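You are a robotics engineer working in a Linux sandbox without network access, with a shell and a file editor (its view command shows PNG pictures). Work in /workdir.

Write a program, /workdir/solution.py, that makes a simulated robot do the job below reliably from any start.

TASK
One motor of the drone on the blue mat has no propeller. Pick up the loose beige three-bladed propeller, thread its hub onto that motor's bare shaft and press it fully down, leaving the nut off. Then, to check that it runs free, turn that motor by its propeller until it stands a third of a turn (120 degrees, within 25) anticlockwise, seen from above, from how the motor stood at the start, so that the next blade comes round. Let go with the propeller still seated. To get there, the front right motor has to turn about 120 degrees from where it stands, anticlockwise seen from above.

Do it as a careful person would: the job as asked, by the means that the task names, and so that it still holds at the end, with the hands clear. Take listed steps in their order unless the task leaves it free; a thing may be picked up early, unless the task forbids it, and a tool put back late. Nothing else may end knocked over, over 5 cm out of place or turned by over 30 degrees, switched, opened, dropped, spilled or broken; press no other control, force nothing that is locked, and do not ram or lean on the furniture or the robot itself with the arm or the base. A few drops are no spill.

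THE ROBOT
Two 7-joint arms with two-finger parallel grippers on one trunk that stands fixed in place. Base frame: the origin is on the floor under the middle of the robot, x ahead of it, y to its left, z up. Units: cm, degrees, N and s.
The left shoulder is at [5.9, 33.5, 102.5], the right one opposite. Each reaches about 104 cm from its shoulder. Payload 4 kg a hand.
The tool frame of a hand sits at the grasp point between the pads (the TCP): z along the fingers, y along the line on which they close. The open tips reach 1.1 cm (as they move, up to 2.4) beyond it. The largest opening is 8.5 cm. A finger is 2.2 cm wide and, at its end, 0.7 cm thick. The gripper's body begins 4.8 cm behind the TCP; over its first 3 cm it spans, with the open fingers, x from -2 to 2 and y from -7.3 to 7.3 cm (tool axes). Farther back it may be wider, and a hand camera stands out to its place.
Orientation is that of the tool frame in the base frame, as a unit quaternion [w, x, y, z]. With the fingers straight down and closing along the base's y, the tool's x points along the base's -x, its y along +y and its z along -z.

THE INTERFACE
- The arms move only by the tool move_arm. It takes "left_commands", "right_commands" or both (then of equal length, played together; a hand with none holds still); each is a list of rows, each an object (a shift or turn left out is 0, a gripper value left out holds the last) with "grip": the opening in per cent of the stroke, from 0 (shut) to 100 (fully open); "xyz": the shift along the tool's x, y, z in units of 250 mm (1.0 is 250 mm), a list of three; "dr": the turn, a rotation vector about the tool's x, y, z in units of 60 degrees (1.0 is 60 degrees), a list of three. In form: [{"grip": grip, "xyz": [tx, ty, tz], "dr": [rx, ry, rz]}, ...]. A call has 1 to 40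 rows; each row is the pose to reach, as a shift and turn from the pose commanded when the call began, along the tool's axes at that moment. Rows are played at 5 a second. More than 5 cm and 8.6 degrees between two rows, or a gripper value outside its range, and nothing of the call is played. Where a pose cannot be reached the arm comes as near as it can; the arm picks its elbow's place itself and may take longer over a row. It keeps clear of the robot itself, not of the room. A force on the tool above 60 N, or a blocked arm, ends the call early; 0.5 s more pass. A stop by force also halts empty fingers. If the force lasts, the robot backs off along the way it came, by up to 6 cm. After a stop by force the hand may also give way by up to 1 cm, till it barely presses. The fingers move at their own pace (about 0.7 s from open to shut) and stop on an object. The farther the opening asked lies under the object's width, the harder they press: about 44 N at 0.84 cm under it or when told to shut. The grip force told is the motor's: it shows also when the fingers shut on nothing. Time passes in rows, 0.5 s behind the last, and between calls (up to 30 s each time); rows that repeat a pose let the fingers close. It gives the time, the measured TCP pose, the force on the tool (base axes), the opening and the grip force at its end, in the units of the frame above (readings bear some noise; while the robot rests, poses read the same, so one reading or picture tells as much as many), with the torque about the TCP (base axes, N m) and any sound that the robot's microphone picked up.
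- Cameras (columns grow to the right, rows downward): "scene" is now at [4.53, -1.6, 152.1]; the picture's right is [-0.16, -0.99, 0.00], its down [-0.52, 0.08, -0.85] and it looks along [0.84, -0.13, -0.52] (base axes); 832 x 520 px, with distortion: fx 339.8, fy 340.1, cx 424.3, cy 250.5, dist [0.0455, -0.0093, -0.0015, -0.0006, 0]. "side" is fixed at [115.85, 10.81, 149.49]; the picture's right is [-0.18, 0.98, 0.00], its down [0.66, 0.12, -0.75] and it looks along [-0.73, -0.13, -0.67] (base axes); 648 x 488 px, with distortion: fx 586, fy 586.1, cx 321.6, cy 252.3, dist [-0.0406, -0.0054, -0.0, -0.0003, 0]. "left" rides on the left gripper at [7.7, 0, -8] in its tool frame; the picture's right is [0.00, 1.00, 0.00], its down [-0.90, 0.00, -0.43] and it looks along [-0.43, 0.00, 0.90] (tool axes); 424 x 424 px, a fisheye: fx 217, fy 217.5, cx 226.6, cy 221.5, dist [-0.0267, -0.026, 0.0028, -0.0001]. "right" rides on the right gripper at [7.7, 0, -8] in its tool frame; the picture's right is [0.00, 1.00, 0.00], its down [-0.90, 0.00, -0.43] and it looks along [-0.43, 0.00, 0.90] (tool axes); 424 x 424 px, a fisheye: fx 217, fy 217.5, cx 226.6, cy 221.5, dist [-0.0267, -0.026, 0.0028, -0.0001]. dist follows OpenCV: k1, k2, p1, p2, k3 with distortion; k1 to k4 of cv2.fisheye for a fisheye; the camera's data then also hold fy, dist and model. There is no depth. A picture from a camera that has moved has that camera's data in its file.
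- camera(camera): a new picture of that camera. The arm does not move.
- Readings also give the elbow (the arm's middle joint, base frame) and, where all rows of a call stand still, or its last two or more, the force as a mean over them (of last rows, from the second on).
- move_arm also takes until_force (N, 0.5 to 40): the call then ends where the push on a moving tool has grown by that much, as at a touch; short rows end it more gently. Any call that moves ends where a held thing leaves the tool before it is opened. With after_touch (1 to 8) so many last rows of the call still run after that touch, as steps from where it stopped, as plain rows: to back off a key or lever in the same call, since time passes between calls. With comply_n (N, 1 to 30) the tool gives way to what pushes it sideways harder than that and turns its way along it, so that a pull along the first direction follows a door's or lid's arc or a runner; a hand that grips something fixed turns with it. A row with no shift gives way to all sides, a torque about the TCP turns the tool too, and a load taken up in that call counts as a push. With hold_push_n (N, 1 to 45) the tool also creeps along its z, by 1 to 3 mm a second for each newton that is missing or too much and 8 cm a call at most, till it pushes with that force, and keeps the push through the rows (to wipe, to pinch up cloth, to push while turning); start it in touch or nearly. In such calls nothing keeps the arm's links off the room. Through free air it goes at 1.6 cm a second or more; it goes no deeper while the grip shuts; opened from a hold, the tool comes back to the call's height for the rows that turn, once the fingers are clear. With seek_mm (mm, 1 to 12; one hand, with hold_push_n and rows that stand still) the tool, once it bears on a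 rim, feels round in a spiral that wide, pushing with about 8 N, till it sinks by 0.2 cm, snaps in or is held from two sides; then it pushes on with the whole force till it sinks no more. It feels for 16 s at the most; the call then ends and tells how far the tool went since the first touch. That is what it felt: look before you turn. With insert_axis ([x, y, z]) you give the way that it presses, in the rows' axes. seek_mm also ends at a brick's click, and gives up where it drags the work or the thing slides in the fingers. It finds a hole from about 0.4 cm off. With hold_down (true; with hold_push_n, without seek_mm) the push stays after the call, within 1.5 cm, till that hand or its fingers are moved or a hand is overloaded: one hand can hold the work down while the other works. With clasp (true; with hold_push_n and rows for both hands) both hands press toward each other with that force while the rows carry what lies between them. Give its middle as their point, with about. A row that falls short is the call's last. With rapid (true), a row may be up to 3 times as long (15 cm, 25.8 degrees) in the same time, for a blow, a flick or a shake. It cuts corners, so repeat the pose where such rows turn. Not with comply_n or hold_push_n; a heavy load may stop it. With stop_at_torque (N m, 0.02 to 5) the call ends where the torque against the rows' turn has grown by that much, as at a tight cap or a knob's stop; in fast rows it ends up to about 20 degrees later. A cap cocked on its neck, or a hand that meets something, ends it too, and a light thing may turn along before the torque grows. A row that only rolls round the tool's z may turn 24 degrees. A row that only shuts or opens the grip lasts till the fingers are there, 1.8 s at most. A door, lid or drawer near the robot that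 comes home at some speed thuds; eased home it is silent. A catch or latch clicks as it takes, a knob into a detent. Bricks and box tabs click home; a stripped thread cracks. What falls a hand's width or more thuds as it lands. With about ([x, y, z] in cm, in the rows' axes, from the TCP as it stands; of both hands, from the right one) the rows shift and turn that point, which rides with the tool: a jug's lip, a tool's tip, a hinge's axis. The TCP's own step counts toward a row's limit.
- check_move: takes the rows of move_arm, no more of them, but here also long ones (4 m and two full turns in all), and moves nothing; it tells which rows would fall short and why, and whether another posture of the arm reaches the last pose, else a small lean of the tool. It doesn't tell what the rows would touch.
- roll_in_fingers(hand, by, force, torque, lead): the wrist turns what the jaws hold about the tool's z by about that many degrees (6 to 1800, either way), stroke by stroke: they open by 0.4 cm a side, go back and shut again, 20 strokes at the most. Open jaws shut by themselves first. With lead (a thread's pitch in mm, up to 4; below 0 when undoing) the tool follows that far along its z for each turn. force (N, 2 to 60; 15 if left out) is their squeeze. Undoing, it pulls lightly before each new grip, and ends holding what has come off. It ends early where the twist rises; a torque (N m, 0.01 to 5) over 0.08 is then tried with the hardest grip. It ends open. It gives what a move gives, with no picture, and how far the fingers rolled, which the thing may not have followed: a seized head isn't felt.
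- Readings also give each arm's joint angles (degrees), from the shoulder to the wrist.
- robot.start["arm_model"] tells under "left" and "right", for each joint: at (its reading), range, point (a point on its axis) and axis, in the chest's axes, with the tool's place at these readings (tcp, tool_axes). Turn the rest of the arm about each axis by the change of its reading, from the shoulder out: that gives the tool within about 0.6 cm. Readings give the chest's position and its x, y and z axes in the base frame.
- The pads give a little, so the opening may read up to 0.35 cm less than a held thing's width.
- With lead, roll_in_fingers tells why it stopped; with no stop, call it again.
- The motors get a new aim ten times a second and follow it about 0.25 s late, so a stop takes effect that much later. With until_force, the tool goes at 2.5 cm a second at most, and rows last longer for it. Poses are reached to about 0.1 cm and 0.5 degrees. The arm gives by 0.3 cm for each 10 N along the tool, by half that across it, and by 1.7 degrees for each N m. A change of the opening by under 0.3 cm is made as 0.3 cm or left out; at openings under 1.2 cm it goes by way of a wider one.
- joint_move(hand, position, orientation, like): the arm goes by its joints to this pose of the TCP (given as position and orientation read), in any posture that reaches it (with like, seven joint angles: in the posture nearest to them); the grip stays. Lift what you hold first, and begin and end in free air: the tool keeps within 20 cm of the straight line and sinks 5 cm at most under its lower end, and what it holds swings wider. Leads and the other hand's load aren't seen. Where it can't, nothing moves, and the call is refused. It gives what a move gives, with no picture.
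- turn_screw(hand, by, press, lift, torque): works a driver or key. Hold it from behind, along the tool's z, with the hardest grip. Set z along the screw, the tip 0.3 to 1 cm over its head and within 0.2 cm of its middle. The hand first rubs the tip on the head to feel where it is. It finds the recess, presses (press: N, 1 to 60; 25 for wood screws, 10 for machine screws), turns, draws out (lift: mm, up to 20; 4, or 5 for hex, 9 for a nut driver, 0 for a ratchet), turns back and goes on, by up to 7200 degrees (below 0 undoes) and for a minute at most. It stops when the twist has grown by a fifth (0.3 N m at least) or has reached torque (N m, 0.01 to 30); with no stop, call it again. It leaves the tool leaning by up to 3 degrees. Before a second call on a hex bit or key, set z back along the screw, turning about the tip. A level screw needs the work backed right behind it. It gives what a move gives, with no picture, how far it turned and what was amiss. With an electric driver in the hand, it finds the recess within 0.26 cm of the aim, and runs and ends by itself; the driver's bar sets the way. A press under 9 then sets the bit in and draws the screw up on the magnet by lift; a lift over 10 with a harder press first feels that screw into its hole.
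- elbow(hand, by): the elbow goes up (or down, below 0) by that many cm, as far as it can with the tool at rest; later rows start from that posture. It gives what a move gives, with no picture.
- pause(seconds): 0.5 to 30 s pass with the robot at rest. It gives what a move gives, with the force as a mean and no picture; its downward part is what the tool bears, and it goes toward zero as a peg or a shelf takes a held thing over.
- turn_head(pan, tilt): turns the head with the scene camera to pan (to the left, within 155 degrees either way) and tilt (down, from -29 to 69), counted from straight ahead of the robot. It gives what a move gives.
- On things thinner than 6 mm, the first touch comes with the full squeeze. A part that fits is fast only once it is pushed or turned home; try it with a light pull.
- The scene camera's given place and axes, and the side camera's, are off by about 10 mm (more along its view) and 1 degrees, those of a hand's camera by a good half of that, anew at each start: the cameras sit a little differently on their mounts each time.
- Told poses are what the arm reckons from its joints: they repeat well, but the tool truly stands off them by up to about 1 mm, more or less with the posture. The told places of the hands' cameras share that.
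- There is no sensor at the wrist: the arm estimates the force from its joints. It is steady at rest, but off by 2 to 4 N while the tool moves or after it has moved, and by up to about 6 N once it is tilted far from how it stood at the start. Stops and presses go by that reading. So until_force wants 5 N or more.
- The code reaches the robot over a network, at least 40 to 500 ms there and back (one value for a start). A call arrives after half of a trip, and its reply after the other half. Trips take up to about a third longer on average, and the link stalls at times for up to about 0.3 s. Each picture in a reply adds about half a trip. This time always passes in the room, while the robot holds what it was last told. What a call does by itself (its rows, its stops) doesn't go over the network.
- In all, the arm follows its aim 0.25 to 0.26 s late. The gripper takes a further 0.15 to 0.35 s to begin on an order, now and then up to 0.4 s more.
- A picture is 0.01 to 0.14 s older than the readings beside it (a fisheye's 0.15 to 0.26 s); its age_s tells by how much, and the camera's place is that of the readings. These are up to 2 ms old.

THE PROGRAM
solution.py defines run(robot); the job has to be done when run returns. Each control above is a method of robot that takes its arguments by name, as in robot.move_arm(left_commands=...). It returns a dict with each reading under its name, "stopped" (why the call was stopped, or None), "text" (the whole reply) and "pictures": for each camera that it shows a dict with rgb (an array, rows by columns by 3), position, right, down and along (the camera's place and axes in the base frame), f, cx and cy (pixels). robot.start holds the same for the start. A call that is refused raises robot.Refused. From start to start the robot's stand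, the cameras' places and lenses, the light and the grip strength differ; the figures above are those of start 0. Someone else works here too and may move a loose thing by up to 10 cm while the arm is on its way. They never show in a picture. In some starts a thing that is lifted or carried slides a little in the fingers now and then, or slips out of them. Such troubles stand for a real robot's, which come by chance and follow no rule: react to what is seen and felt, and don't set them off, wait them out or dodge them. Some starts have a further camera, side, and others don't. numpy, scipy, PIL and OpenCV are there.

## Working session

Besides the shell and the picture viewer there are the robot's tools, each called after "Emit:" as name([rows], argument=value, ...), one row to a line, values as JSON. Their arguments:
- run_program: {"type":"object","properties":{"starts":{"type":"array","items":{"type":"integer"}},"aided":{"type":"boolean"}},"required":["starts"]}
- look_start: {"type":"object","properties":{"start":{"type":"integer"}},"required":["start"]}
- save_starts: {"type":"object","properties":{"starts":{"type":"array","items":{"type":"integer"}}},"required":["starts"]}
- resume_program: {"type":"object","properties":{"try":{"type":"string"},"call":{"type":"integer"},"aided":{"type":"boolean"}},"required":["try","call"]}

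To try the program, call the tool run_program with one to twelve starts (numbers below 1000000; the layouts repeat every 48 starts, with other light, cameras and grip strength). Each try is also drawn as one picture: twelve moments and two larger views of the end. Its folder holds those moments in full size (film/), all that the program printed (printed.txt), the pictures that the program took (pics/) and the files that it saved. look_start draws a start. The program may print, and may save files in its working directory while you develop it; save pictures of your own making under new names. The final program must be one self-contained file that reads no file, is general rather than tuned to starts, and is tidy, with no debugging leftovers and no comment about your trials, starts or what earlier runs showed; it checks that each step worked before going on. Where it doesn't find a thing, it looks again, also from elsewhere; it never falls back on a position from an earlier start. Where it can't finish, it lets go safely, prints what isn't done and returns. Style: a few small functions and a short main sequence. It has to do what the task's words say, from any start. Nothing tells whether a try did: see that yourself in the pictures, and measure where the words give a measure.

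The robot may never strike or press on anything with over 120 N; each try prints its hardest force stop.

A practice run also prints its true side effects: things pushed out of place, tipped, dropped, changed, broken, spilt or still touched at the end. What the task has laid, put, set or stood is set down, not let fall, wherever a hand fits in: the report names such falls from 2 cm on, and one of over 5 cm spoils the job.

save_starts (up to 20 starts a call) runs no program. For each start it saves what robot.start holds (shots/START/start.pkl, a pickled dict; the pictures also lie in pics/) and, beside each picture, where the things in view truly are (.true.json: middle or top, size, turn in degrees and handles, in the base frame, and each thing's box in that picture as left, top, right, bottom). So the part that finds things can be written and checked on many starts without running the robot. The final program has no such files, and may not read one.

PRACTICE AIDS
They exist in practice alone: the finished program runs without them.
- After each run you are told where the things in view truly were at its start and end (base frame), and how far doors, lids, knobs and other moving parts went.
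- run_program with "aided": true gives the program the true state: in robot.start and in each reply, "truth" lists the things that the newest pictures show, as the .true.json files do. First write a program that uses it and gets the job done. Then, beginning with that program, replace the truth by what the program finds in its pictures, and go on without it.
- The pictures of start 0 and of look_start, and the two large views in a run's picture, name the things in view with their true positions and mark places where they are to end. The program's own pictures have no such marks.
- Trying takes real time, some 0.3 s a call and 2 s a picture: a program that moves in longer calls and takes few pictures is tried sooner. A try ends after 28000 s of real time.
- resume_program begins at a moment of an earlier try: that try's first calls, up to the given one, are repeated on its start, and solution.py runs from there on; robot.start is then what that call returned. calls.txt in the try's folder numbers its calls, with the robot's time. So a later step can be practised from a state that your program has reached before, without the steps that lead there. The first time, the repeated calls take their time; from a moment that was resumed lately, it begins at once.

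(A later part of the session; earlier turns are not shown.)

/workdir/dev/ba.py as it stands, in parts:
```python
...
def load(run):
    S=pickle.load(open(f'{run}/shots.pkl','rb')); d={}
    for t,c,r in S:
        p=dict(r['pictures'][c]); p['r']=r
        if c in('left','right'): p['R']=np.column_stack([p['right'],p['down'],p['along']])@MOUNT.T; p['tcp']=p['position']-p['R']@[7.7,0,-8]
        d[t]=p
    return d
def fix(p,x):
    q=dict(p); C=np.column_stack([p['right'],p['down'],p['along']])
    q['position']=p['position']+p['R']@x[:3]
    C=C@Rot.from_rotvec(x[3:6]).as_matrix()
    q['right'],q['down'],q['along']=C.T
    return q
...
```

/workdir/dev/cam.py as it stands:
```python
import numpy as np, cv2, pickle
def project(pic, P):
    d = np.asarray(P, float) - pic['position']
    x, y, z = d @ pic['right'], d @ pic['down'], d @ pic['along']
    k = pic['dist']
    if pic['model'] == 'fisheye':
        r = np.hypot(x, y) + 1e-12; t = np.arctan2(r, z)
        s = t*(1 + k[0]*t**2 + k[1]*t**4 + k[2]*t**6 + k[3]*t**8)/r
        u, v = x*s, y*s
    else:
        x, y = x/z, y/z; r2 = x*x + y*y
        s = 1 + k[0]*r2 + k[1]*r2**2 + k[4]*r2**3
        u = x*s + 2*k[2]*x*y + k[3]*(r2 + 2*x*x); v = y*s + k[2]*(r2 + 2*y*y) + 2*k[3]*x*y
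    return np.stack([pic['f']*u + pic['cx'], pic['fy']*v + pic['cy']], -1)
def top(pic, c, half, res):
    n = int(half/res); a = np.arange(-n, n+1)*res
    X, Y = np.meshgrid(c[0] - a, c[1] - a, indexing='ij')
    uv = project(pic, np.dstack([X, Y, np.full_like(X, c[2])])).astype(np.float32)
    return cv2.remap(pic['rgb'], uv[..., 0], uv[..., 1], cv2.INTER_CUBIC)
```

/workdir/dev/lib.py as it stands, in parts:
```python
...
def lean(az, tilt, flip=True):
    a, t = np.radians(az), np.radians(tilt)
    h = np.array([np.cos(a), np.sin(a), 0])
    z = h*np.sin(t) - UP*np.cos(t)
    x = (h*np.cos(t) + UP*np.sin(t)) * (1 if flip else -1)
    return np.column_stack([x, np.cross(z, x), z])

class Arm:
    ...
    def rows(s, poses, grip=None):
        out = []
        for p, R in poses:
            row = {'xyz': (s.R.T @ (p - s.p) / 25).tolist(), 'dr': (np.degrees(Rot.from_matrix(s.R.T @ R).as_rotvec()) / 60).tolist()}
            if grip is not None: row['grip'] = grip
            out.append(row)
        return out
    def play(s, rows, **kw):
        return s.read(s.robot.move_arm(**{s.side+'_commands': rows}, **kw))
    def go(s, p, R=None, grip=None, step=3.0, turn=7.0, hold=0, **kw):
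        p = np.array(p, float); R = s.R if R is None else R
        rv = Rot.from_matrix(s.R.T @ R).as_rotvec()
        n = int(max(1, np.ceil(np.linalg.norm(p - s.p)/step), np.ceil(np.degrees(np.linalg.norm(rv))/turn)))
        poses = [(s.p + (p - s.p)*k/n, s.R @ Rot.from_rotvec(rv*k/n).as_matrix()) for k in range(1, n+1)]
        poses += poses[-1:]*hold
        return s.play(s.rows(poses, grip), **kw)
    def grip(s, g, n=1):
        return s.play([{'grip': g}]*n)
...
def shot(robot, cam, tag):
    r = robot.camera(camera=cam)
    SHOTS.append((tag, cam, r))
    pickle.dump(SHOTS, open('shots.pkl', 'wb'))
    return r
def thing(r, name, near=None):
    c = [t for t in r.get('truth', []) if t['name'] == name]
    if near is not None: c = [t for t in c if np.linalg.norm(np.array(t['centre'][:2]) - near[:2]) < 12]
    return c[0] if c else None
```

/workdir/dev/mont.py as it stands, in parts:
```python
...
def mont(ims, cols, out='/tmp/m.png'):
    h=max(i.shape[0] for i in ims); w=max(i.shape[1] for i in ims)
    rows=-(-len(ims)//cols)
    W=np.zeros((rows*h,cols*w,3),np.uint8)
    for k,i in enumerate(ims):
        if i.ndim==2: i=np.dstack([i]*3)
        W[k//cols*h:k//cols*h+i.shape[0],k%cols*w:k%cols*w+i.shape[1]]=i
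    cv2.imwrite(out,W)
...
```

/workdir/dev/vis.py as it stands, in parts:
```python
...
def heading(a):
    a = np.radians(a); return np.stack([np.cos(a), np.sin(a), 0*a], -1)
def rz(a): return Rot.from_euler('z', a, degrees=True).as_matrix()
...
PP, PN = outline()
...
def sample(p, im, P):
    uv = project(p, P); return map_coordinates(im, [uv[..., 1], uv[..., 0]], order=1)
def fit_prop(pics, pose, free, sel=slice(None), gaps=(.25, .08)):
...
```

Emit:
run_program(starts=[0], aided=true)

```text
start 0: the program ran to its end; ended at 130 s after 88 calls; force stops 0; side effects: none; picture: runs/007_start0/film.png
truly, at the start (base frame, cm): front right motor middle [80.3, -8.0, 83.1], turned to -0.0 degrees (shut 0.0, open 360.0); propeller middle [67.3, 4.5, 80.4], turned -90.0 degrees; printed camera mount middle [74.5, 12.0, 81.2], turned -90.0 degrees; circuit board middle [75.0, 19.0, 80.6], turned -90.0 degrees; circuit board middle [75.0, 24.0, 80.6], turned -82.0 degrees
truly, at the end (base frame, cm): front right motor middle [80.3, -8.0, 83.1], turned to -0.0 degrees (shut 0.0, open 360.0); propeller middle [67.5, 4.3, 80.4], turned -104.0 degrees; brass insert middle [74.5, 12.0, 82.2], slid to 0.0 (shut 0.0, open 0.5); printed camera mount middle [74.5, 12.0, 81.2], turned -90.0 degrees; circuit board middle [75.0, 19.0, 80.6], turned -90.0 degrees; solder reel middle [84.5, 12.0, 84.3], turned to -0.0 degrees (shut 0.0, open 360.0); solder dispenser middle [83.6, 12.0, 82.9], turned -90.0 degrees; circuit board middle [75.0, 24.0, 80.6], turned -82.0 degrees; board holder middle [94.5, 12.5, 81.3], turned -90.0 degrees; battery pack middle [76.0, 40.0, 82.4], turned -90.0 degrees; racing drone middle [86.8, -17.2, 85.3], turned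 116.0 degrees; propeller nut middle [93.9, -8.4, 84.9], turned -90.0 degrees; propeller middle [94.7, -7.6, 84.2], turned -90.0 degrees; battery checker middle [90.0, 24.0, 81.7], turned -86.0 degrees; rear right motor middle [93.9, -8.4, 83.1], turned to -0.0 degrees (shut 0.0, open 360.0); front battery strap middle [89.1, -17.3, 86.5], turned to -0.0 degrees (shut -12.0, open 35.0)
truly, parts that move: front right motor turns from 0 (shut) to 360 (open) degrees: -0 at the start, -0 to -0 on the way, -0 at the end; solder reel turns from 0 (shut) to 360 (open) degrees: -0 at the start, -0 to -0 on the way, -0 at the end; front left motor turns from 0 (shut) to 360 (open) degrees: -0 at the start, -0 to -0 on the way, -0 at the end; front battery strap turns from -12 (shut) to 35 (open) degrees: -0 at the start, -0 to -0 on the way, -0 at the end; rear right motor turns from 0 (shut) to 360 (open) degrees: -0 at the start, -0 to -0 on the way, -0 at the end; rear battery strap turns from -12 (shut) to 35 (open) degrees: 0 at the start, 0 to 0 on the way, 0 at the end; brass insert slides from 0 (shut) to 5 (open) mm: 0 at the start, 0 to 0 on the way, 0 at the end
0 0.15 35 [65.87  4.77 80.4   2.9   0.    0.  ] 57
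   drag0 w 1.6 hub-corner [-0.27  0.05] yaw -2.4 sc 98 (-92.0, 1)
   grip0 w 1.37 hub-corner [-0.28  0.03] yaw -2.2 sc 115 (-92.0, 1)
   lift0 w 1.37 hub-corner [-0.23  0.03] yaw -2.2 sc 104 (-92.0, 1)
8 0.15 35 [65.87  4.83 80.4   0.83  0.    0.  ] 68
   drag1 w 1.63 hub-corner [-0.03  0.07] yaw -8.6 sc 106 (-93.0, 1)
   grip1 w 1.31 hub-corner [-0.07  0.02] yaw -9.6 sc 104 (-94.0, 1)
   lift1 w 1.31 hub-corner [-0.09  0.04] yaw -9.6 sc 102 (-94.0, 1)
16 0.15 35 [65.97  4.84 80.4  -1.19  0.    0.  ] 63
   drag2 w 1.6 hub-corner [-0.13 -0.01] yaw -14.4 sc 102 (-92.0, 2)
   grip2 w 1.23 hub-corner [-0.28  0.03] yaw -20.6 sc 97 (-99.0, 3)
   lift2 w 1.23 hub-corner [-0.3  -0.01] yaw -20.6 sc 107 (-99.0, 3)
8 0.3 35 [65.92  4.66 80.4  -5.89  0.    0.  ] 65
   drag3 w 1.6 hub-corner [ 0.03 -0.03] yaw -8.7 sc 99 (-100.0, 1)
   grip3 w 1.37 hub-corner [-0.    0.03] yaw -9.3 sc 100 (-100.0, 1)
   lift3 w 1.37 hub-corner [-0.02  0.02] yaw -9.3 sc 111 (-100.0, 1)
8 0.15 25 [66.04  4.72 80.4  -7.56  0.    0.  ] 57
   drag4 w 1.6 hub-corner [-0.01 -0.03] yaw -8.3 sc 96 (-101.0, 2)
   grip4 w 1.31 hub-corner [-0.07  0.02] yaw -9.4 sc 102 (-102.0, 1)
   lift4 w 1.31 hub-corner [-0.04  0.03] yaw -9.8 sc 96 (-102.0, 1)
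8 0.15 45 [66.16  4.7  80.4  -9.37  0.    0.  ] 59
   drag5 w 1.6 hub-corner [-0.12  0.01] yaw -8.7 sc 100 (-103.0, 2)
   grip5 w 1.37 hub-corner [-0.2   0.02] yaw -9.3 sc 102 (-104.0, 2)
   lift5 w 1.37 hub-corner [-0.18  0.01] yaw -9.3 sc 95 (-104.0, 2)
```

```bash
cd /workdir; cat > /tmp/a.py <<'E'
import sys; sys.path.insert(0,'dev')
from ba import *
X=pickle.load(open('dev/X005.pkl','rb'))
acc=[];ref=None
for s in range(5):
    d=load(f'runs/005_start{s}'); d={k:fix(p,X[s]) for k,p in d.items()}
    M=np.array([t for t in d['m0']['r']['truth'] if t['name']=='front right motor'][0]['centre']); M[2]=83.58
    for k in ('m0','m1','m2','m3'):
        im=top(d[k],M,2.3,.01).astype(np.float32); im/=np.median(im[130:330,130:330])
        g=np.clip(im[...,1],0,2)
        if ref is None: ref=g[90:371,90:371]
        r=cv2.matchTemplate(g,ref,cv2.TM_CCOEFF_NORMED); v,u=np.unravel_index(r.argmax(),r.shape)
        acc.append(im[v-50:v+331,u-50:u+331]); 
a=np.median(acc,0); 
# symmetry centre
g=np.clip(a[...,1],0,2)
best=max(((np.corrcoef(g[190+i-125:190+i+126,190+j-125:190+j+126][np.hypot(*np.mgrid[-125:126,-125:126])<125],g[190+i-125:190+i+126,190+j-125:190+j+126][::-1,::-1][np.hypot(*np.mgrid[-125:126,-125:126])<125])[0,1],i,j) for i in range(-15,16) for j in range(-15,16)))
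print(best); c=(190+best[2],190+best[1])
sym=np.mean([cv2.warpAffine(a,cv2.getRotationMatrix2D(c,60*k,1),a.shape[:2]) for k in range(6)],0)
pol=cv2.warpPolar(sym,(190,360),c,190,cv2.INTER_LINEAR)
print(np.round(pol[...,1].mean(0)[::5],2)); print(np.round(pol[:60:2,85,1],2))
f=lambda x:cv2.resize(np.uint8(np.clip(x*110,0,255))[...,::-1],None,fx=1.4,fy=1.4)
mont([f(a),f(sym),f(pol)],3)
E
python3 /tmp/a.py
```

```text
(np.float64(0.8670369275363322), 12, -8)
[1.350000e+00 1.540000e+00 1.530000e+00 1.510000e+00 1.550000e+00
 1.600000e+00 1.640000e+00 1.630000e+00 1.560000e+00 1.370000e+00
 1.130000e+00 9.600000e-01 9.000000e-01 8.900000e-01 8.700000e-01
 8.400000e-01 8.000000e-01 7.700000e-01 7.500000e-01 7.300000e-01
 6.900000e-01 6.500000e-01 6.900000e-01 9.000000e-01 1.200000e+00
 1.400000e+00 1.370000e+00 1.200000e+00 1.040000e+00 9.600000e-01
 9.600000e-01 1.000000e+00 1.020000e+00 1.030000e+00 1.070000e+00
 1.100000e+00 1.090000e+00 7.595139e+23]
[0.96 1.09 1.21 1.24 1.18 1.02 0.83 0.64 0.47 0.35 0.31 0.35 0.46 0.63
 0.82 1.01 1.18 1.26 1.27 1.19 1.05 0.86 0.64 0.44 0.31 0.26 0.31 0.44
 0.6  0.79]/tmp/a.py:22: RuntimeWarning: overflow encountered in multiply
  f=lambda x:cv2.resize(np.uint8(np.clip(x*110,0,255))[...,::-1],None,fx=1.4,fy=1.4)
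```

View /tmp/m.png

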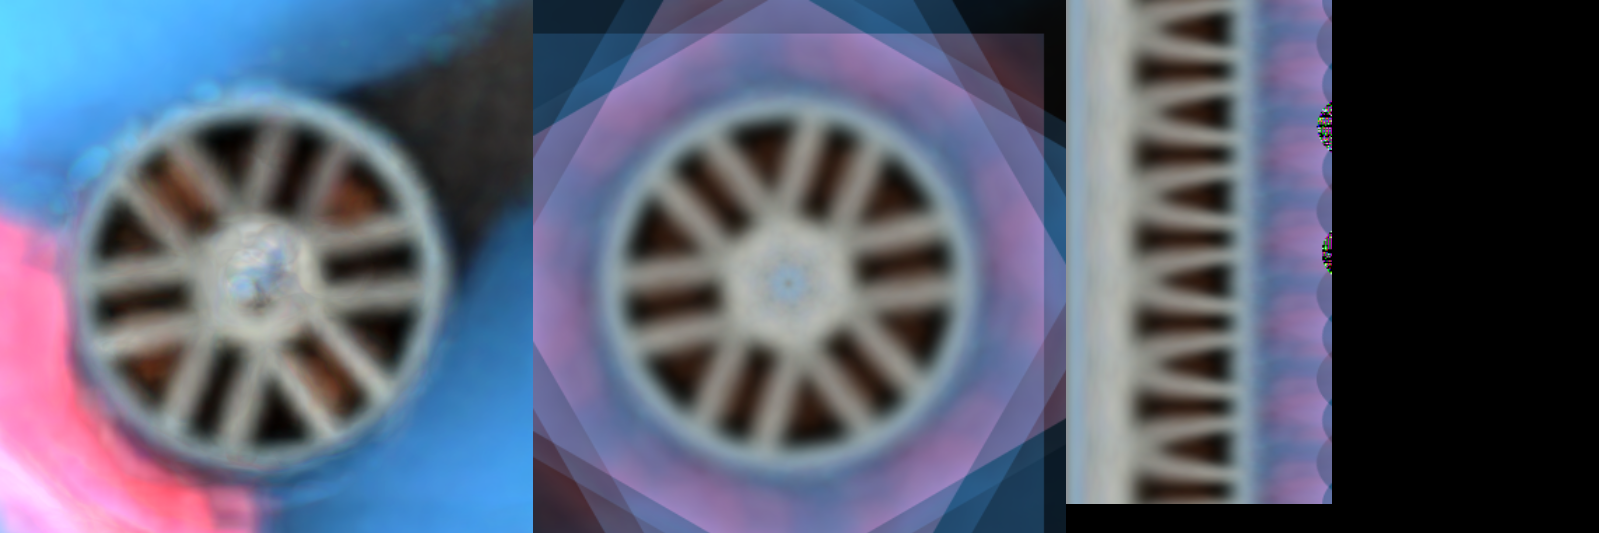

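```bash
cd /workdir; cat >> dev/vis.py <<'E'
def bell():
    a = np.arange(-1.3, 1.31, .05); X, Y = np.meshgrid(a, a); r = np.hypot(X, Y); keep = (r > .5) & (r < 1.3)
    X, Y, r = X[keep], Y[keep], r[keep]
    off = abs(r*np.sin((np.arctan2(Y, X) + np.pi/6) % (np.pi/3) - np.pi/6))
    d = np.minimum(abs(off - .215), abs(r - 1.27))
    return np.column_stack([X, Y, 0*X]), np.exp(-(d/.11)**2)
BP, BV = bell()
def grey(p): return cv2.GaussianBlur(np.log(p['rgb'].min(2).astype(np.float32) + 10), (0, 0), .5)
def fit_motor(pics, pose, free):
    ims = [grey(p) for p in pics]; pose = np.array(pose, float); sc = np.array([.1, .1, .2, 4])[free]
    def cost(d):
        x = pose.copy(); x[free] += d*sc
        return -np.mean([np.corrcoef(sample(p, im, BP @ rz(x[3]).T + x[:3]), BV)[0, 1] for p, im in zip(pics, ims)])
    n = len(free)
    s = minimize(cost, np.zeros(n), method='Nelder-Mead', options=dict(initial_simplex=np.vstack([np.zeros(n), np.eye(n)]), xatol=.01, fatol=.001))
    pose[free] += s.x*sc
    return pose, -s.fun
E
cat > dev/e5.py <<'E'
X0 = np.array([-0.15, 0.27, -0.325, *np.radians([-0.48, 0.56, 0.05])])
CORNER = np.array([-1.1, 0, 2.35])
np.set_printoptions(precision=2, suppress=True)
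HELD = (abs(PP[:, 1]) < .45) | (PP[:, 0] > 2.2)
def run(robot):
    A = Arm(robot, 'right'); L = Arm(robot, 'left')
    def see(tag): 
        r = shot(robot, 'right', tag)
        c = [t for t in r['truth'] if t['name'] == 'propeller' and t['centre'][0] < 86 and t['centre'][1] > -15]
        m = thing(r, 'front right motor')
        see.t = (c and (c[0]['centre'], c[0]['yaw'], c[0]['tilt'], c[0]['foot_top_z']), m and (m['centre'], m['now']))
        return fix(r['pictures']['right'], X0)
    def inhand(tag, az):
        c = A.p + A.R @ CORNER
        pose, s = fit_prop([see(tag)], [*(c + [0, 0, .15]), az - 9, 0, 0], [0, 1, 3], HELD)
        print('  ', tag, 'w', A.w, 'hub-corner', (rz(-az) @ (pose[:3] - c))[:2], 'yaw', round(pose[3] - az, 1), 'sc', round(s), see.t)
        return pose
    L.go([52, 30, 100], lean(-60, 30, False))
    A.go([48, -18, 108], lean(90, 0))
    A.go([55, -10, 104], lean(20, 20))
    pose = np.array([65.95, 4.72, 80.4, 3, 0, 0])
    R = lean(11, 35)
    A.go(pose[:3] + [0, 0, 2.5] - R @ CORNER, R, grip=50, hold=2)
    pose, s = fit_prop([see('above')], pose, [0, 1, 3])
    az = pose[3] + 8; R = lean(az, 35); e = heading(az)
    c = pose[:3].copy(); c[2] = 80.25
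    A.go(c + .5*e + [0, 0, 1] - R @ CORNER, R, grip=19, hold=2)
    A.go(c + .5*e - R @ CORNER, R, step=.3, hold=2, until_force=6)
    A.go(c - .25*e - R @ CORNER, R, step=.08, hold=1)
    A.grip(0, 3); inhand('grip', az)
    A.go(A.p + [0, 0, 8], step=1.5); inhand('lift', az)
    M = np.array([80.3, -8, 83.6, 37]); pics = []
    for sy in (1, -1):
        A.go(M[:3] + rz(az) @ [-3, 3*sy, 3.5] - R @ CORNER, R, hold=2); pics.append(see(f'm{sy}'))
    M, s = max((fit_motor(pics, [*M[:3], a], [0, 1, 2, 3]) for a in range(0, 60, 10)), key=lambda x: x[1]); print('motor', M, s)
    L.go([74, 8, 95], lean(-60, 45, False)); L.go([77.5, -1.5, 88], lean(-65, 50, False))
    A.go(M[:3] + [0, 0, 3] - R @ CORNER, R, hold=2)
    hub = inhand('over', az); off = hub[:3] - A.p
    for z in (2.5, 2.2, 2.0, 1.8, 1.6, 1.4, 1.2, 1.0, .8, .6, .5, .4):
        A.go(M[:3] + [0, 0, z] - off, R, step=.1, hold=2, until_force=12)
        print(z, A.p + off - M[:3], A.F, A.w, A.r['stopped'], [l for l in A.r['text'].split('\n') if 'sound' in l])
        if z in (2.2, 1.6, 1.0, .4) or A.r['stopped']: inhand(f'z{z}', az); shot(robot, 'left', f'side{z}')
        if A.r['stopped']: break
E
cat dev/lib.py dev/cam.py dev/vis.py dev/e5.py > solution.py
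```

```text
(no output)
```

Emit:
run_program(starts=[0], aided=true)

```text
start 0: the program ran to its end; ended at 61 s after 40 calls; force stops 0; side effects: prop fr is still touched; picture: runs/008_start0/film.png
truly, at the start (base frame, cm): front right motor middle [80.3, -8.0, 83.1], turned to -0.0 degrees (shut 0.0, open 360.0); propeller middle [67.3, 4.5, 80.4], turned -90.0 degrees; printed camera mount middle [74.5, 12.0, 81.2], turned -90.0 degrees; circuit board middle [75.0, 19.0, 80.6], turned -90.0 degrees; circuit board middle [75.0, 24.0, 80.6], turned -82.0 degrees
truly, at the end (base frame, cm): front right motor middle [80.2, -8.0, 83.1], turned to -10.8 degrees (shut 0.0, open 360.0); propeller middle [81.5, -8.5, 84.2], turned -103.0 degrees; racing drone middle [86.8, -17.2, 85.3], turned 117.0 degrees; front battery strap middle [89.1, -17.3, 86.5], turned to -0.1 degrees (shut -12.0, open 35.0); propeller nut middle [93.8, -8.3, 84.8], turned -90.0 degrees; propeller middle [94.7, -7.6, 84.2], turned -90.0 degrees; rear right motor middle [93.8, -8.3, 83.1], turned to -0.0 degrees (shut 0.0, open 360.0); rear battery strap middle [91.6, -16.7, 86.5], turned to 0.0 degrees (shut -12.0, open 35.0); silicone work mat middle [89.7, -17.5, 80.8], turned -90.0 degrees; propeller nut middle [79.8, -26.1, 84.8], turned -90.0 degrees; propeller middle [79.6, -27.5, 84.2], turned -90.0 degrees; front left motor middle [79.8, -26.1, 83.1], turned to -0.0 degrees (shut 0.0, open 360.0); propeller nut middle [98.7, -4.2, 81.0], turned -90.0 degrees; solder reel middle [84.5, 12.0, 84.3], turned to -0.0 degrees (shut 0.0, open 360.0); solder dispenser middle [83.6, 12.0, 82.9], turned -90.0 degrees; brass insert middle [74.5,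 12.0, 82.2], slid to 0.0 (shut 0.0, open 0.5)
truly, parts that move: front right motor turns from 0 (shut) to 360 (open) degrees: -0 at the start, -10.8 to -0 on the way, -10.8 at the end; solder reel turns from 0 (shut) to 360 (open) degrees: -0 at the start, -0 to -0 on the way, -0 at the end; front left motor turns from 0 (shut) to 360 (open) degrees: -0 at the start, -0 to -0 on the way, -0 at the end; front battery strap turns from -12 (shut) to 35 (open) degrees: -0 at the start, -0.1 to -0 on the way, -0.1 at the end; rear battery strap turns from -12 (shut) to 35 (open) degrees: 0 at the start, 0 to 0 on the way, 0 at the end; rear right motor turns from 0 (shut) to 360 (open) degrees: -0 at the start, -0 to -0 on the way, -0 at the end; brass insert slides from 0 (shut) to 5 (open) mm: 0 at the start, 0 to 0 on the way, 0 at the end; rear left motor turns from 0 (shut) to 360 (open) degrees: -0 at the start, -0 to -0 on the way, -0 at the end
   grip w 1.31 hub-corner [-0.04  0.03] yaw -9.7 sc 97 (([67.1, 4.5, 80.4], -92.0, 1, [79.9, 80.9]), ([80.3, -8.0, 83.1], -0.0))
   lift w 1.31 hub-corner [-0.03  0.04] yaw -9.7 sc 96 (([67.0, 4.4, 88.5], -92.0, 1, [87.9, 89.0]), ([80.3, -8.0, 83.1], -0.0))
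motor [80.18 -7.96 83.5  40.  ] 0.7200015939971138
   over w 1.31 hub-corner [-0.03  0.05] yaw -9.9 sc 60 (([81.5, -8.3, 86.6], -92.0, 1, [86.0, 87.1]), ([80.3, -8.0, 83.1], -0.0))
2.5 [ 0.05 -0.02  2.59] [-0.6 -2.2 -0.2] 1.31 None []
2.2 [-0.05  0.04  2.13] [-0.5 -1.6 -0.4] 1.31 None []
   z2.2 w 1.31 hub-corner [-0.05 -0.01] yaw -10.3 sc 70 (([81.5, -8.3, 85.6], -92.0, 2, [85.0, 86.2]), ([80.3, -8.0, 83.1], -0.0))
2.0 [ 0.05 -0.01  2.03] [-0.6 -2.6 -0.1] 1.31 None []
1.8 [-0.01 -0.    1.82] [-0.9 -1.3  0.8] 1.31 None []
1.6 [-0.03 -0.01  1.57] [-1.  -2.7 -0.5] 1.31 None []
   z1.6 w 1.31 hub-corner [-0.08  0.05] yaw -11.0 sc 67 (([81.6, -8.3, 85.1], -93.0, 2, [84.5, 85.6]), ([80.3, -8.0, 83.1], -0.3))
1.4 [-0.04 -0.02  1.38] [-1.2 -2.4  0.2] 1.31 None []
1.2 [0.05 0.02 1.23] [-1.9 -2.8  0.2] 1.31 None []
1.0 [0.04 0.04 0.94] [-1.1 -1.8 -0.7] 1.31 None []
   z1.0 w 1.31 hub-corner [-0.08  0.05] yaw -11.0 sc 70 (([81.6, -8.3, 84.4], -93.0, 1, [83.9, 84.9]), ([80.3, -8.0, 83.1], -0.7))
0.8 [0.04 0.03 0.89] [-0.9 -1.9  0. ] 1.31 None []
0.6 [-0.02  0.03  0.75] [-2.  -2.3  1.3] 1.31 None []
0.5 [-0.02  0.01  0.74] [-2.2 -2.   4.8] 1.31 None []
0.4 [0.06 0.01 0.72] [-2.5 -3.   7.9] 1.23 None []
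   z0.4 w 1.23 hub-corner [-0.19  0.05] yaw -20.9 sc 72 (([81.5, -8.5, 84.2], -103.0, 0, [83.8, 84.5]), ([80.2, -8.0, 83.1], -10.8))
```

```bash
cd /workdir; cat > /tmp/a.py <<'E'
import sys; sys.path.insert(0,'dev')
from ba import *
d=load('runs/008_start0')
ims=[];im2=[]
for z in (2.2,1.6,1.0,.4):
    ims.append(cv2.resize(np.uint8(255*(d[f'z{z}']['rgb'][230:330,170:270,::-1]/255)**.7),None,fx=4,fy=4,interpolation=cv2.INTER_CUBIC))
    p=d[f'side{z}']; u,v=project(p,[80.3,-8,84.5]).astype(int)
    im2.append(cv2.resize(np.uint8(255*(p['rgb'][v-50:v+50,u-50:u+50,::-1][::-1,::-1]/255)**.7),None,fx=4,fy=4,interpolation=cv2.INTER_CUBIC))
mont(ims+im2,4)
E
python3 /tmp/a.py; tail -12 runs/008_start0/calls.txt
```

```text
29 47.0 s camera
30 48.7 s move_arm
31 50.2 s move_arm
32 52.0 s move_arm
33 52.3 s camera
34 52.7 s camera
35 54.5 s move_arm
36 56.3 s move_arm
37 58.1 s move_arm
38 60.1 s move_arm
39 60.4 s camera
40 60.8 s camera
```

View /tmp/m.png

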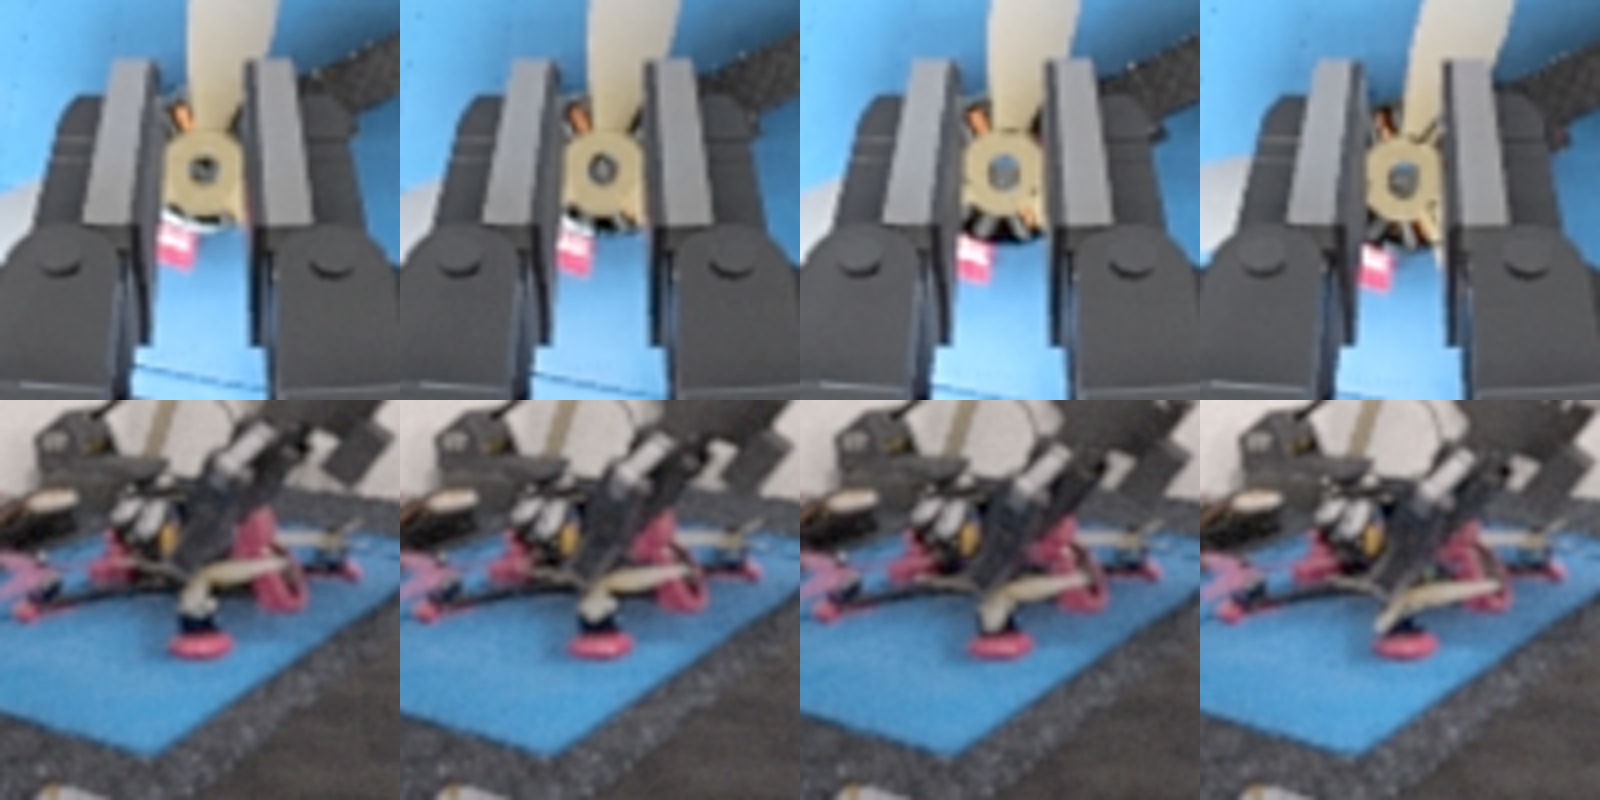

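```bash
cd /workdir; cat > dev/e6.py <<'E'
X0 = np.array([-0.15, 0.27, -0.325, *np.radians([-0.48, 0.56, 0.05])])
CORNER = np.array([-1.1, 0, 2.35])
np.set_printoptions(precision=2, suppress=True)
def run(robot):
    A = Arm(robot, 'right'); L = Arm(robot, 'left')
    def see(tag): 
        r = shot(robot, 'right', tag)
        c = [t for t in r['truth'] if t['name'] == 'propeller' and t['centre'][0] < 88 and t['centre'][1] > -15]
        m = thing(r, 'front right motor')
        print(tag, c and (c[0]['centre'], c[0]['yaw'], c[0]['tilt'], c[0]['foot_top_z']), m and (m['centre'], m['now']))
        return fix(r['pictures']['right'], X0)
    R = lean(11, 35); M = np.array([80.18, -7.96, 83.5, 40])
    A.grip(20, 2); see('open')
    A.go(A.p + [.3, 0, 0]); A.go(A.p + [0, 0, 3], step=1)
    A.grip(60, 2)
    pic = see('up'); pose, s = fit_prop([pic], [*M[:2], 84.1, 0, 0, 0], [0, 1, 3]); print(pose, s, fit_motor([pic], M, [0, 1, 3]))
    A.grip(10, 2); print(A.w)
    A.go(np.array([*pose[:2], 85]) - R @ CORNER, R, hold=2)
    for z in (84.7, 84.5, 84.3, 84.1, 83.9, 83.7):
        A.go(np.array([*pose[:2], z]) - R @ CORNER, R, step=.1, hold=2); print(z, A.p + A.R @ CORNER, A.F)
    see('pressed'); shot(robot, 'left', 'pressside')
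    A.go(A.p + [0, 0, 3], step=1, grip=10); A.grip(60, 2)
    pic = see('up2'); pose, s = fit_prop([pic], [*M[:2], 84.1, 0, 0, 0], [0, 1, 3]); print(pose, s, fit_motor([pic], M, [0, 1, 3]))
    at = lambda a, z: np.array([*pose[:2], z]) + 4*heading(pose[3] + a) - R @ CORNER
    A.go(at(-35, 86), R, grip=0); A.go(at(-35, 83.6), R, step=1, until_force=6)
    for a0 in (-35, 0, 35, 70):
        A.play(A.rows([(at(a, 83.6), R) for a in np.arange(a0 + 5, a0 + 36, 5)])); print(A.F)
        see(f'turn{a0+35}')
    robot.pause(seconds=2); see('wait')
    A.go(at(90, 83.6), R); A.go(at(90, 87), R); A.go(np.array([*pose[:2], 87.5]) - R @ CORNER, R, grip=60, hold=3)
    pic = see('up3'); pose, s = max((fit_prop([pic], [*M[:2], 84.1, a, 0, 0], [0, 1, 3]) for a in range(0, 120, 10)), key=lambda x: x[1]); print(pose, s)
    print(max((fit_motor([pic], [*M[:3], a], [0, 1, 3]) for a in range(0, 60, 10)), key=lambda x: x[1]))
E
cat dev/lib.py dev/cam.py dev/vis.py dev/e6.py > solution.py
```

```text
(no output)
```

Emit:
resume_program(try="runs/008_start0", call=36, aided=true)

```text
start 0: the program ran to its end; ended at 106 s after 35 calls; force stops 0; side effects: none; picture: runs/009_start0/film.png
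truly, at the start (base frame, cm): front right motor middle [80.3, -8.0, 83.1], turned to -0.0 degrees (shut 0.0, open 360.0); propeller middle [67.3, 4.5, 80.4], turned -90.0 degrees; printed camera mount middle [74.5, 12.0, 81.2], turned -90.0 degrees; circuit board middle [75.0, 19.0, 80.6], turned -90.0 degrees; circuit board middle [75.0, 24.0, 80.6], turned -82.0 degrees
truly, at the end (base frame, cm): front right motor middle [80.3, -8.0, 83.1], turned to 138.0 degrees (shut 0.0, open 360.0); propeller middle [79.4, -6.9, 84.2], turned 46.0 degrees; racing drone middle [86.8, -17.2, 85.3], turned 117.0 degrees; front battery strap middle [89.1, -17.3, 86.5], turned to -0.1 degrees (shut -12.0, open 35.0); propeller nut middle [93.9, -8.3, 84.8], turned -90.0 degrees; rear battery strap middle [91.7, -16.7, 86.5], turned to 0.0 degrees (shut -12.0, open 35.0); propeller middle [94.7, -7.6, 84.2], turned -90.0 degrees; rear right motor middle [93.9, -8.3, 83.1], turned to -0.0 degrees (shut 0.0, open 360.0); silicone work mat middle [89.8, -17.5, 80.8], turned -90.0 degrees; propeller nut middle [79.8, -26.1, 84.8], turned -90.0 degrees; propeller middle [79.6, -27.5, 84.2], turned -90.0 degrees; front left motor middle [79.8, -26.1, 83.1], turned to -0.0 degrees (shut 0.0, open 360.0); propeller nut middle [98.7, -4.2, 81.0], turned -90.0 degrees; solder reel middle [84.5, 12.0, 84.3], turned to -0.0 degrees (shut 0.0, open 360.0); brass insert middle [74.5, 12.0, 82.2], slid to 0.0 (shut 0.0, open 0.5); solder dispenser middle [83.6, 12.0, 82.9], turned -90.0 degrees
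truly, parts that move: front right motor turns from 0 (shut) to 360 (open) degrees: -0 at the start, -1.4 to 138 on the way, 138 at the end; solder reel turns from 0 (shut) to 360 (open) degrees: -0 at the start, -0 to -0 on the way, -0 at the end; front left motor turns from 0 (shut) to 360 (open) degrees: -0 at the start, -0 to -0 on the way, -0 at the end; front battery strap turns from -12 (shut) to 35 (open) degrees: -0 at the start, -0.1 to -0 on the way, -0.1 at the end; rear battery strap turns from -12 (shut) to 35 (open) degrees: 0 at the start, 0 to 0 on the way, 0 at the end; rear right motor turns from 0 (shut) to 360 (open) degrees: -0 at the start, -0 to -0 on the way, -0 at the end; rear left motor turns from 0 (shut) to 360 (open) degrees: -0 at the start, -0 to -0 on the way, -0 at the end; brass insert slides from 0 (shut) to 5 (open) mm: 0 at the start, 0 to 0 on the way, 0 at the end
open ([81.6, -8.3, 84.2], -92.0, 0, [83.8, 84.5]) ([80.2, -8.0, 83.1], -0.4)
up ([81.6, -8.2, 84.2], -91.0, 0, [83.8, 84.5]) ([80.2, -8.0, 83.1], 1.0)
[80.1  -7.99 84.1   2.03  0.    0.  ] 35.84456253051758 (array([80.13, -7.98, 83.5 , 40.32]), np.float64(0.3775062719828459))
0.91
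84.7 [80.13 -8.01 84.66] [-0.7 -2.   0. ]
84.5 [80.07 -7.95 84.52] [-0.5 -2.6 -0.2]
84.3 [80.1  -7.94 84.48] [-0.5 -2.8  1.7]
84.1 [80.11 -7.96 84.45] [-1.9 -2.6  3.8]
83.9 [80.13 -7.96 84.44] [-4.3 -2.2 10.8]
83.7 [80.28 -7.89 84.45] [-5.4 -3.4 17.9]
pressed ([81.6, -8.2, 84.2], -91.0, 0, [83.8, 84.5]) ([80.3, -8.0, 83.1], 1.5)
up2 ([81.6, -7.9, 84.2], -76.0, 0, [83.8, 84.5]) ([80.3, -8.0, 83.1], 15.6)
[80.17 -7.95 84.1  16.46  0.    0.  ] 37.998023986816406 (array([80.35, -7.78, 83.5 , 42.48]), np.float64(0.17398311295940339))
[-0.6 -2.4 -0.8]
turn0 ([81.5, -7.5, 84.2], -60.0, 0, [83.8, 84.5]) ([80.3, -8.0, 83.1], 31.7)
[-0.6 -2.2  0.2]
turn35 ([81.0, -6.9, 84.2], -25.0, 0, [83.8, 84.5]) ([80.3, -8.0, 83.1], 66.6)
[-0.3 -1.9  0.5]
turn70 ([80.3, -6.6, 84.2], 6.0, 0, [83.8, 84.5]) ([80.3, -8.0, 83.1], 98.0)
[-0.5 -0.9  0.1]
turn105 ([79.4, -6.9, 84.2], 46.0, 0, [83.8, 84.5]) ([80.3, -8.0, 83.1], 138.0)
wait ([79.4, -6.9, 84.2], 46.0, 0, [83.8, 84.5]) ([80.3, -8.0, 83.1], 138.0)
up3 ([79.4, -6.9, 84.2], 46.0, 0, [83.8, 84.5]) ([80.3, -8.0, 83.1], 138.0)
[80.18 -7.94 84.1  18.92  0.    0.  ] 37.01994705200195
(array([80.19, -7.92, 83.5 , 57.41]), np.float64(0.3878873522313183))
```

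```bash
cd /workdir; sed -n 17,24p runs/008_start0/calls.txt | tr '\n' ';'; cat > dev/e7.py <<'E'
X0 = np.array([-0.15, 0.27, -0.325, *np.radians([-0.48, 0.56, 0.05])])
CORNER = np.array([-1.1, 0, 2.35])
np.set_printoptions(precision=2, suppress=True)
HELD = (abs(PP[:, 1]) < .45) | (PP[:, 0] > 2.2)
def run(robot):
    A = Arm(robot, 'right')
    def see(tag): 
        r = shot(robot, 'right', tag)
        c = [t for t in r['truth'] if t['name'] == 'propeller' and t['centre'][0] < 86 and t['centre'][1] > -15]
        m = thing(r, 'front right motor')
        see.t = (c and (c[0]['yaw'], c[0]['tilt']), m and (m['centre'], m['now']))
        return fix(r['pictures']['right'], X0)
    def inhand(tag, az):
        c = A.p + A.R @ CORNER
        pose, s = fit_prop([see(tag)], [*(c + [0, 0, .15]), az - 9, 0, 0], [0, 1, 3], HELD)
        print('  ', tag, 'w', A.w, 'hub-corner', (rz(-az) @ (pose[:3] - c))[:2], 'yaw', round(pose[3] - az, 1), 'sc', round(s), see.t)
        return pose
    az = 11; R = lean(az, 35); M = np.array([80.18, -7.96, 83.5, 40])
    for d in ([0, .1], [0, -.1], [.1, 0], [-.1, 0], [0, .17], [-.17, 0], [0, -.17], [.17, 0], [0, .25], [-.25, 0]):
        hub = inhand('over', az); off = hub[:3] - A.p
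        for k in range(5):
            A.go(M[:3] + [*d, 2.3] - off, R, step=.3, hold=1)
            if np.linalg.norm((A.p + off - M[:3])[:2] - d) < .035: break
        F0 = A.F; e0 = A.p + off - M[:3]
        A.go(A.p - [0, 0, .9], R, step=.05, hold=1, until_force=5)
        print(d, e0, A.p + off - M[:3], A.F - F0, A.w, A.r['stopped'])
        A.go(A.p + [0, 0, 1.1], R, step=.2)
E
cat dev/lib.py dev/cam.py dev/vis.py dev/e7.py > solution.py
```

```text
17 32.6 s move_arm;18 33.6 s move_arm;19 35.3 s move_arm;20 35.6 s camera;21 38.1 s move_arm;22 40.2 s move_arm;23 40.5 s camera;24 40.9 s camera;
```

Emit:
resume_program(try="runs/008_start0", call=19, aided=true)

```text
start 0: the program ran to its end; ended at 137 s after 64 calls; force stops 0; side effects: prop fr is still touched; picture: runs/010_start0/film.png
truly, at the start (base frame, cm): front right motor middle [80.3, -8.0, 83.1], turned to -0.0 degrees (shut 0.0, open 360.0); propeller middle [67.3, 4.5, 80.4], turned -90.0 degrees; printed camera mount middle [74.5, 12.0, 81.2], turned -90.0 degrees; circuit board middle [75.0, 19.0, 80.6], turned -90.0 degrees; circuit board middle [75.0, 24.0, 80.6], turned -82.0 degrees
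truly, at the end (base frame, cm): front right motor middle [80.2, -8.0, 83.1], turned to 1.3 degrees (shut 0.0, open 360.0); propeller middle [81.2, -8.6, 86.8], turned -106.0 degrees; racing drone middle [86.8, -17.2, 85.3], turned 117.0 degrees; front battery strap middle [89.1, -17.3, 86.5], turned to -0.1 degrees (shut -12.0, open 35.0); propeller nut middle [93.8, -8.3, 84.8], turned -90.0 degrees; rear battery strap middle [91.6, -16.7, 86.5], turned to 0.0 degrees (shut -12.0, open 35.0); propeller middle [94.7, -7.6, 84.2], turned -90.0 degrees; rear right motor middle [93.8, -8.3, 83.1], turned to -0.0 degrees (shut 0.0, open 360.0); silicone work mat middle [89.8, -17.5, 80.8], turned -90.0 degrees; propeller nut middle [79.8, -26.1, 84.8], turned -90.0 degrees; propeller middle [79.6, -27.5, 84.2], turned -90.0 degrees; front left motor middle [79.8, -26.1, 83.1], turned to -0.0 degrees (shut 0.0, open 360.0); propeller nut middle [98.7, -4.2, 81.0], turned -90.0 degrees; solder reel middle [84.5, 12.0, 84.3], turned to -0.0 degrees (shut 0.0, open 360.0); brass insert middle [74.5, 12.0, 82.2], slid to 0.0 (shut 0.0, open 0.5); solder dispenser middle [83.6, 12.0, 82.9], turned -90.0 degrees
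truly, parts that move: front right motor turns from 0 (shut) to 360 (open) degrees: -0 at the start, -0.5 to 5.4 on the way, 1.3 at the end; solder reel turns from 0 (shut) to 360 (open) degrees: -0 at the start, -0 to -0 on the way, -0 at the end; front left motor turns from 0 (shut) to 360 (open) degrees: -0 at the start, -0 to -0 on the way, -0 at the end; front battery strap turns from -12 (shut) to 35 (open) degrees: -0 at the start, -0.1 to -0 on the way, -0.1 at the end; rear battery strap turns from -12 (shut) to 35 (open) degrees: 0 at the start, 0 to 0 on the way, 0 at the end; rear right motor turns from 0 (shut) to 360 (open) degrees: -0 at the start, -0 to -0 on the way, -0 at the end; rear left motor turns from 0 (shut) to 360 (open) degrees: -0 at the start, -0 to -0 on the way, -0 at the end; brass insert slides from 0 (shut) to 5 (open) mm: 0 at the start, 0 to 0 on the way, 0 at the end
  -0.04  2.25] [ 0.6 -0.9  1.7] 1.31 stopped in row 8 (right hand): the force on the tool changed by as much as was asked; the commanded pose now lies on the row's line, as far along as the tool got
   over w 1.31 hub-corner [-0.09  0.03] yaw -10.8 sc 57 ((-93.0, 2), ([80.2, -8.0, 83.1], -0.2))
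[-0.1, 0] [-0.1  -0.01  2.34] [-0.11  0.01  2.23] [-0.9 -0.4  0.7] 1.31 stopped in row 12 (right hand): the force on the tool changed by as much as was asked; the commanded pose now lies on the row's line, as far along as the tool got
   over w 1.31 hub-corner [-0.16  0.01] yaw -10.8 sc 51 ((-93.0, 1), ([80.2, -8.0, 83.1], 5.0))
[0, 0.17] [0.01 0.17 2.24] [0.   0.18 2.24] [-0.6 -0.8 -0.1] 1.31 stopped in row 10 (right hand): the force on the tool changed by as much as was asked; the commanded pose now lies on the row's line, as far along as the tool got
   over w 1.31 hub-corner [-0.08  0.02] yaw -11.7 sc 55 ((-94.0, 1), ([80.2, -8.0, 83.1], 5.4))
[-0.17, 0] [-0.12 -0.01  2.31] [-0.19  0.04  2.23] [ 0.  -0.9  2.1] 1.31 stopped in row 9 (right hand): the force on the tool changed by as much as was asked; the commanded pose now lies on the row's line, as far along as the tool got
   over w 1.31 hub-corner [-0.11  0.03] yaw -12.0 sc 55 ((-94.0, 1), ([80.2, -8.0, 83.1], 4.9))
[0, -0.17] [-0.03 -0.15  2.37] [-0.06 -0.18  2.22] [0.6 0.6 2.3] 1.23 stopped in row 10 (right hand): the force on the tool changed by as much as was asked; the commanded pose now lies on the row's line, as far along as the tool got
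   over w 1.23 hub-corner [-0.13  0.  ] yaw -20.2 sc 53 ((-102.0, 1), ([80.2, -8.0, 83.1], 3.5))
[0.17, 0] [0.19 0.03 2.27] [0.1  0.08 2.24] [-0.2 -1.3  0.4] 1.23 stopped in row 11 (right hand): the force on the tool changed by as much as was asked; the commanded pose now lies on the row's line, as far along as the tool got
   over w 1.23 hub-corner [-0.17 -0.03] yaw -4.8 sc 18 ((-102.0, 2), ([80.2, -8.0, 83.1], 2.3))
[0, 0.25] [-0.03  0.27  2.26] [0.   0.25 2.24] [ 0.4 -0.1  2.7] 1.23 stopped in row 10 (right hand): the force on the tool changed by as much as was asked; the commanded pose now lies on the row's line, as far along as the tool got
   over w 1.23 hub-corner [-0.18  0.02] yaw -8.7 sc 8 ((-102.0, 1), ([80.2, -8.0, 83.1], 2.0))
[-0.25, 0] [-0.27 -0.02  2.29] [-0.19  0.05  2.26] [ 1.3 -1.6  0.7] 1.2 stopped in row 13 (right hand): the force on the tool changed by as much as was asked; the commanded pose now lies on the row's line, as far along as the tool got
```

```bash
cd /workdir; head -6 runs/010_start0/printed.txt | cut -c1-150
```

```text
   over w 1.31 hub-corner [-0.04  0.05] yaw -10.0 sc 50 ((-92.0, 1), ([80.3, -8.0, 83.1], -0.0))
[0, 0.1] [0.01 0.09 2.24] [-0.    0.14  2.23] [0.1 0.6 1.1] 1.31 stopped in row 9 (right hand): the force on the tool changed by as much as was asked;
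   over w 1.31 hub-corner [-0.02 -0.  ] yaw -10.2 sc 59 ((-92.0, 2), ([80.3, -8.0, 83.1], -0.0))
[0, -0.1] [ 0.02 -0.1   2.35] [-0.07 -0.05  1.41] [0.  0.3 1.5] 1.31 None
   over w 1.31 hub-corner [-0.05  0.02] yaw -10.6 sc 66 ((-93.0, 2), ([80.2, -8.0, 83.1], -0.2))
[0.1, 0] [ 0.13 -0.1   2.3 ] [ 0.1  -0.04  2.25] [ 0.6 -0.9  1.7] 1.31 stopped in row 8 (right hand): the force on the tool changed by as much as was 
```

```bash
cd /workdir; cat > dev/e8.py <<'E'
X0 = np.array([-0.15, 0.27, -0.325, *np.radians([-0.48, 0.56, 0.05])])
CORNER = np.array([-1.1, 0, 2.35])
np.set_printoptions(precision=2, suppress=True)
HELD = (abs(PP[:, 1]) < .45) | (PP[:, 0] > 2.2)
def run(robot):
    A = Arm(robot, 'right'); L = Arm(robot, 'left')
    def see(tag): 
        r = shot(robot, 'right', tag)
        c = [t for t in r['truth'] if t['name'] == 'propeller' and t['centre'][0] < 86 and t['centre'][1] > -15]
        see.t = c and (c[0]['yaw'], c[0]['tilt'], c[0]['centre'][2])
        return fix(r['pictures']['right'], X0)
    def inhand(tag, az):
        c = A.p + A.R @ CORNER; pic = see(tag)
        pose, s = max((fit_prop([pic], [*(c + [0, 0, .15]), az - o, 0, 0], [0, 1, 3], HELD) for o in (5, 20)), key=lambda x: x[1])
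        print('  ', tag, 'w', A.w, (rz(-az) @ (pose[:3] - c))[:2], 'yaw', round(pose[3] - az, 1), 'sc', round(s), 'true', see.t[:2], 'dz', round(see.t[2] - c[2], 2))
        return pose
    def shift(ds, **kw): return A.play(A.rows([(A.p + d, A.R) for d in ds]), **kw)
    L.go([38, 38, 110])
    A.go([48, -18, 108], lean(90, 0))
    A.go([55, -10, 104], lean(20, 20))
    pose = np.array([65.95, 4.72, 80.4, 3, 0, 0]); M = np.array([80.18, -7.96, 83.5]); H = np.array([62, 0, 80.4])
    for k, (off, h, put) in enumerate([(0, .25, 3), (9, .35, 3), (21, .25, 3), (21, .35, 65), (9, .25, 3), (9, .25, 3), (0, .25, 3), (18, .25, 65), (9, .25, 3), (9, .25, 3), (0, .25, 3), (18, .25, 3)]):
        R = lean(pose[3], 35)
        A.go(pose[:3] + [0, 0, 2.5] - R @ CORNER, R, grip=50, hold=2)
        pic = see('above')
        pose, s = max((fit_prop([pic], pose + [0, 0, 0, a, 0, 0], [0, 1, 3], gaps=(.5, .25, .08)) for a in (-20, 0, 20)), key=lambda x: x[1]); print(k, off, h, pose[:4], round(s))
        az = pose[3] + off; R = lean(az, 35); e = heading(az)
        c = pose[:3].copy(); c[2] = 80 + h
        A.go(c + .5*e + [0, 0, 1] - R @ CORNER, R, grip=19, hold=2)
        A.go(c + .5*e - R @ CORNER, R, step=.3, hold=2, until_force=6)
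        A.go(c - .25*e - R @ CORNER, R, step=.08, hold=1)
        A.grip(0, 3)
        A.go(A.p + [0, 0, 7], step=1.5); az = 11; R = lean(az, 35)
        A.go(M + [-4, 4, 3.5] - R @ CORNER, R, hold=2)
        hub = inhand('before', az); o = hub[:3] - A.p; back = A.p.copy()
        for d in ([.17, 0], [0, .2], [-.17, 0]) if k not in (4, 8) else ():
            A.go(M + [*d, 2.7] - o, R, hold=1)
            shift([[0, 0, -z] for z in np.arange(.05, 1, .05)], until_force=5); shift([[0, 0, -.08], [.03, .03, -.08], [-.03, .03, -.08], [0, 0, .6]])
        A.go(back, R, hold=2); hub = inhand('after', az)
        R = lean(put + az - hub[3], 35)
        A.go(H + [0, 0, 5] - R @ CORNER, R); A.go(H + [0, 0, .3] - R @ CORNER, R, step=1); A.go(H + [0, 0, -.1] - R @ CORNER, R, step=.1, hold=1, until_force=6)
        A.grip(24, 2); pose = np.array([*H, put if put < 60 else put - 120, 0, 0])
        A.go(A.p + [.3, 0, 2])
E
cat dev/lib.py dev/cam.py dev/vis.py dev/e8.py > solution.py
```

```text
(no output)
```

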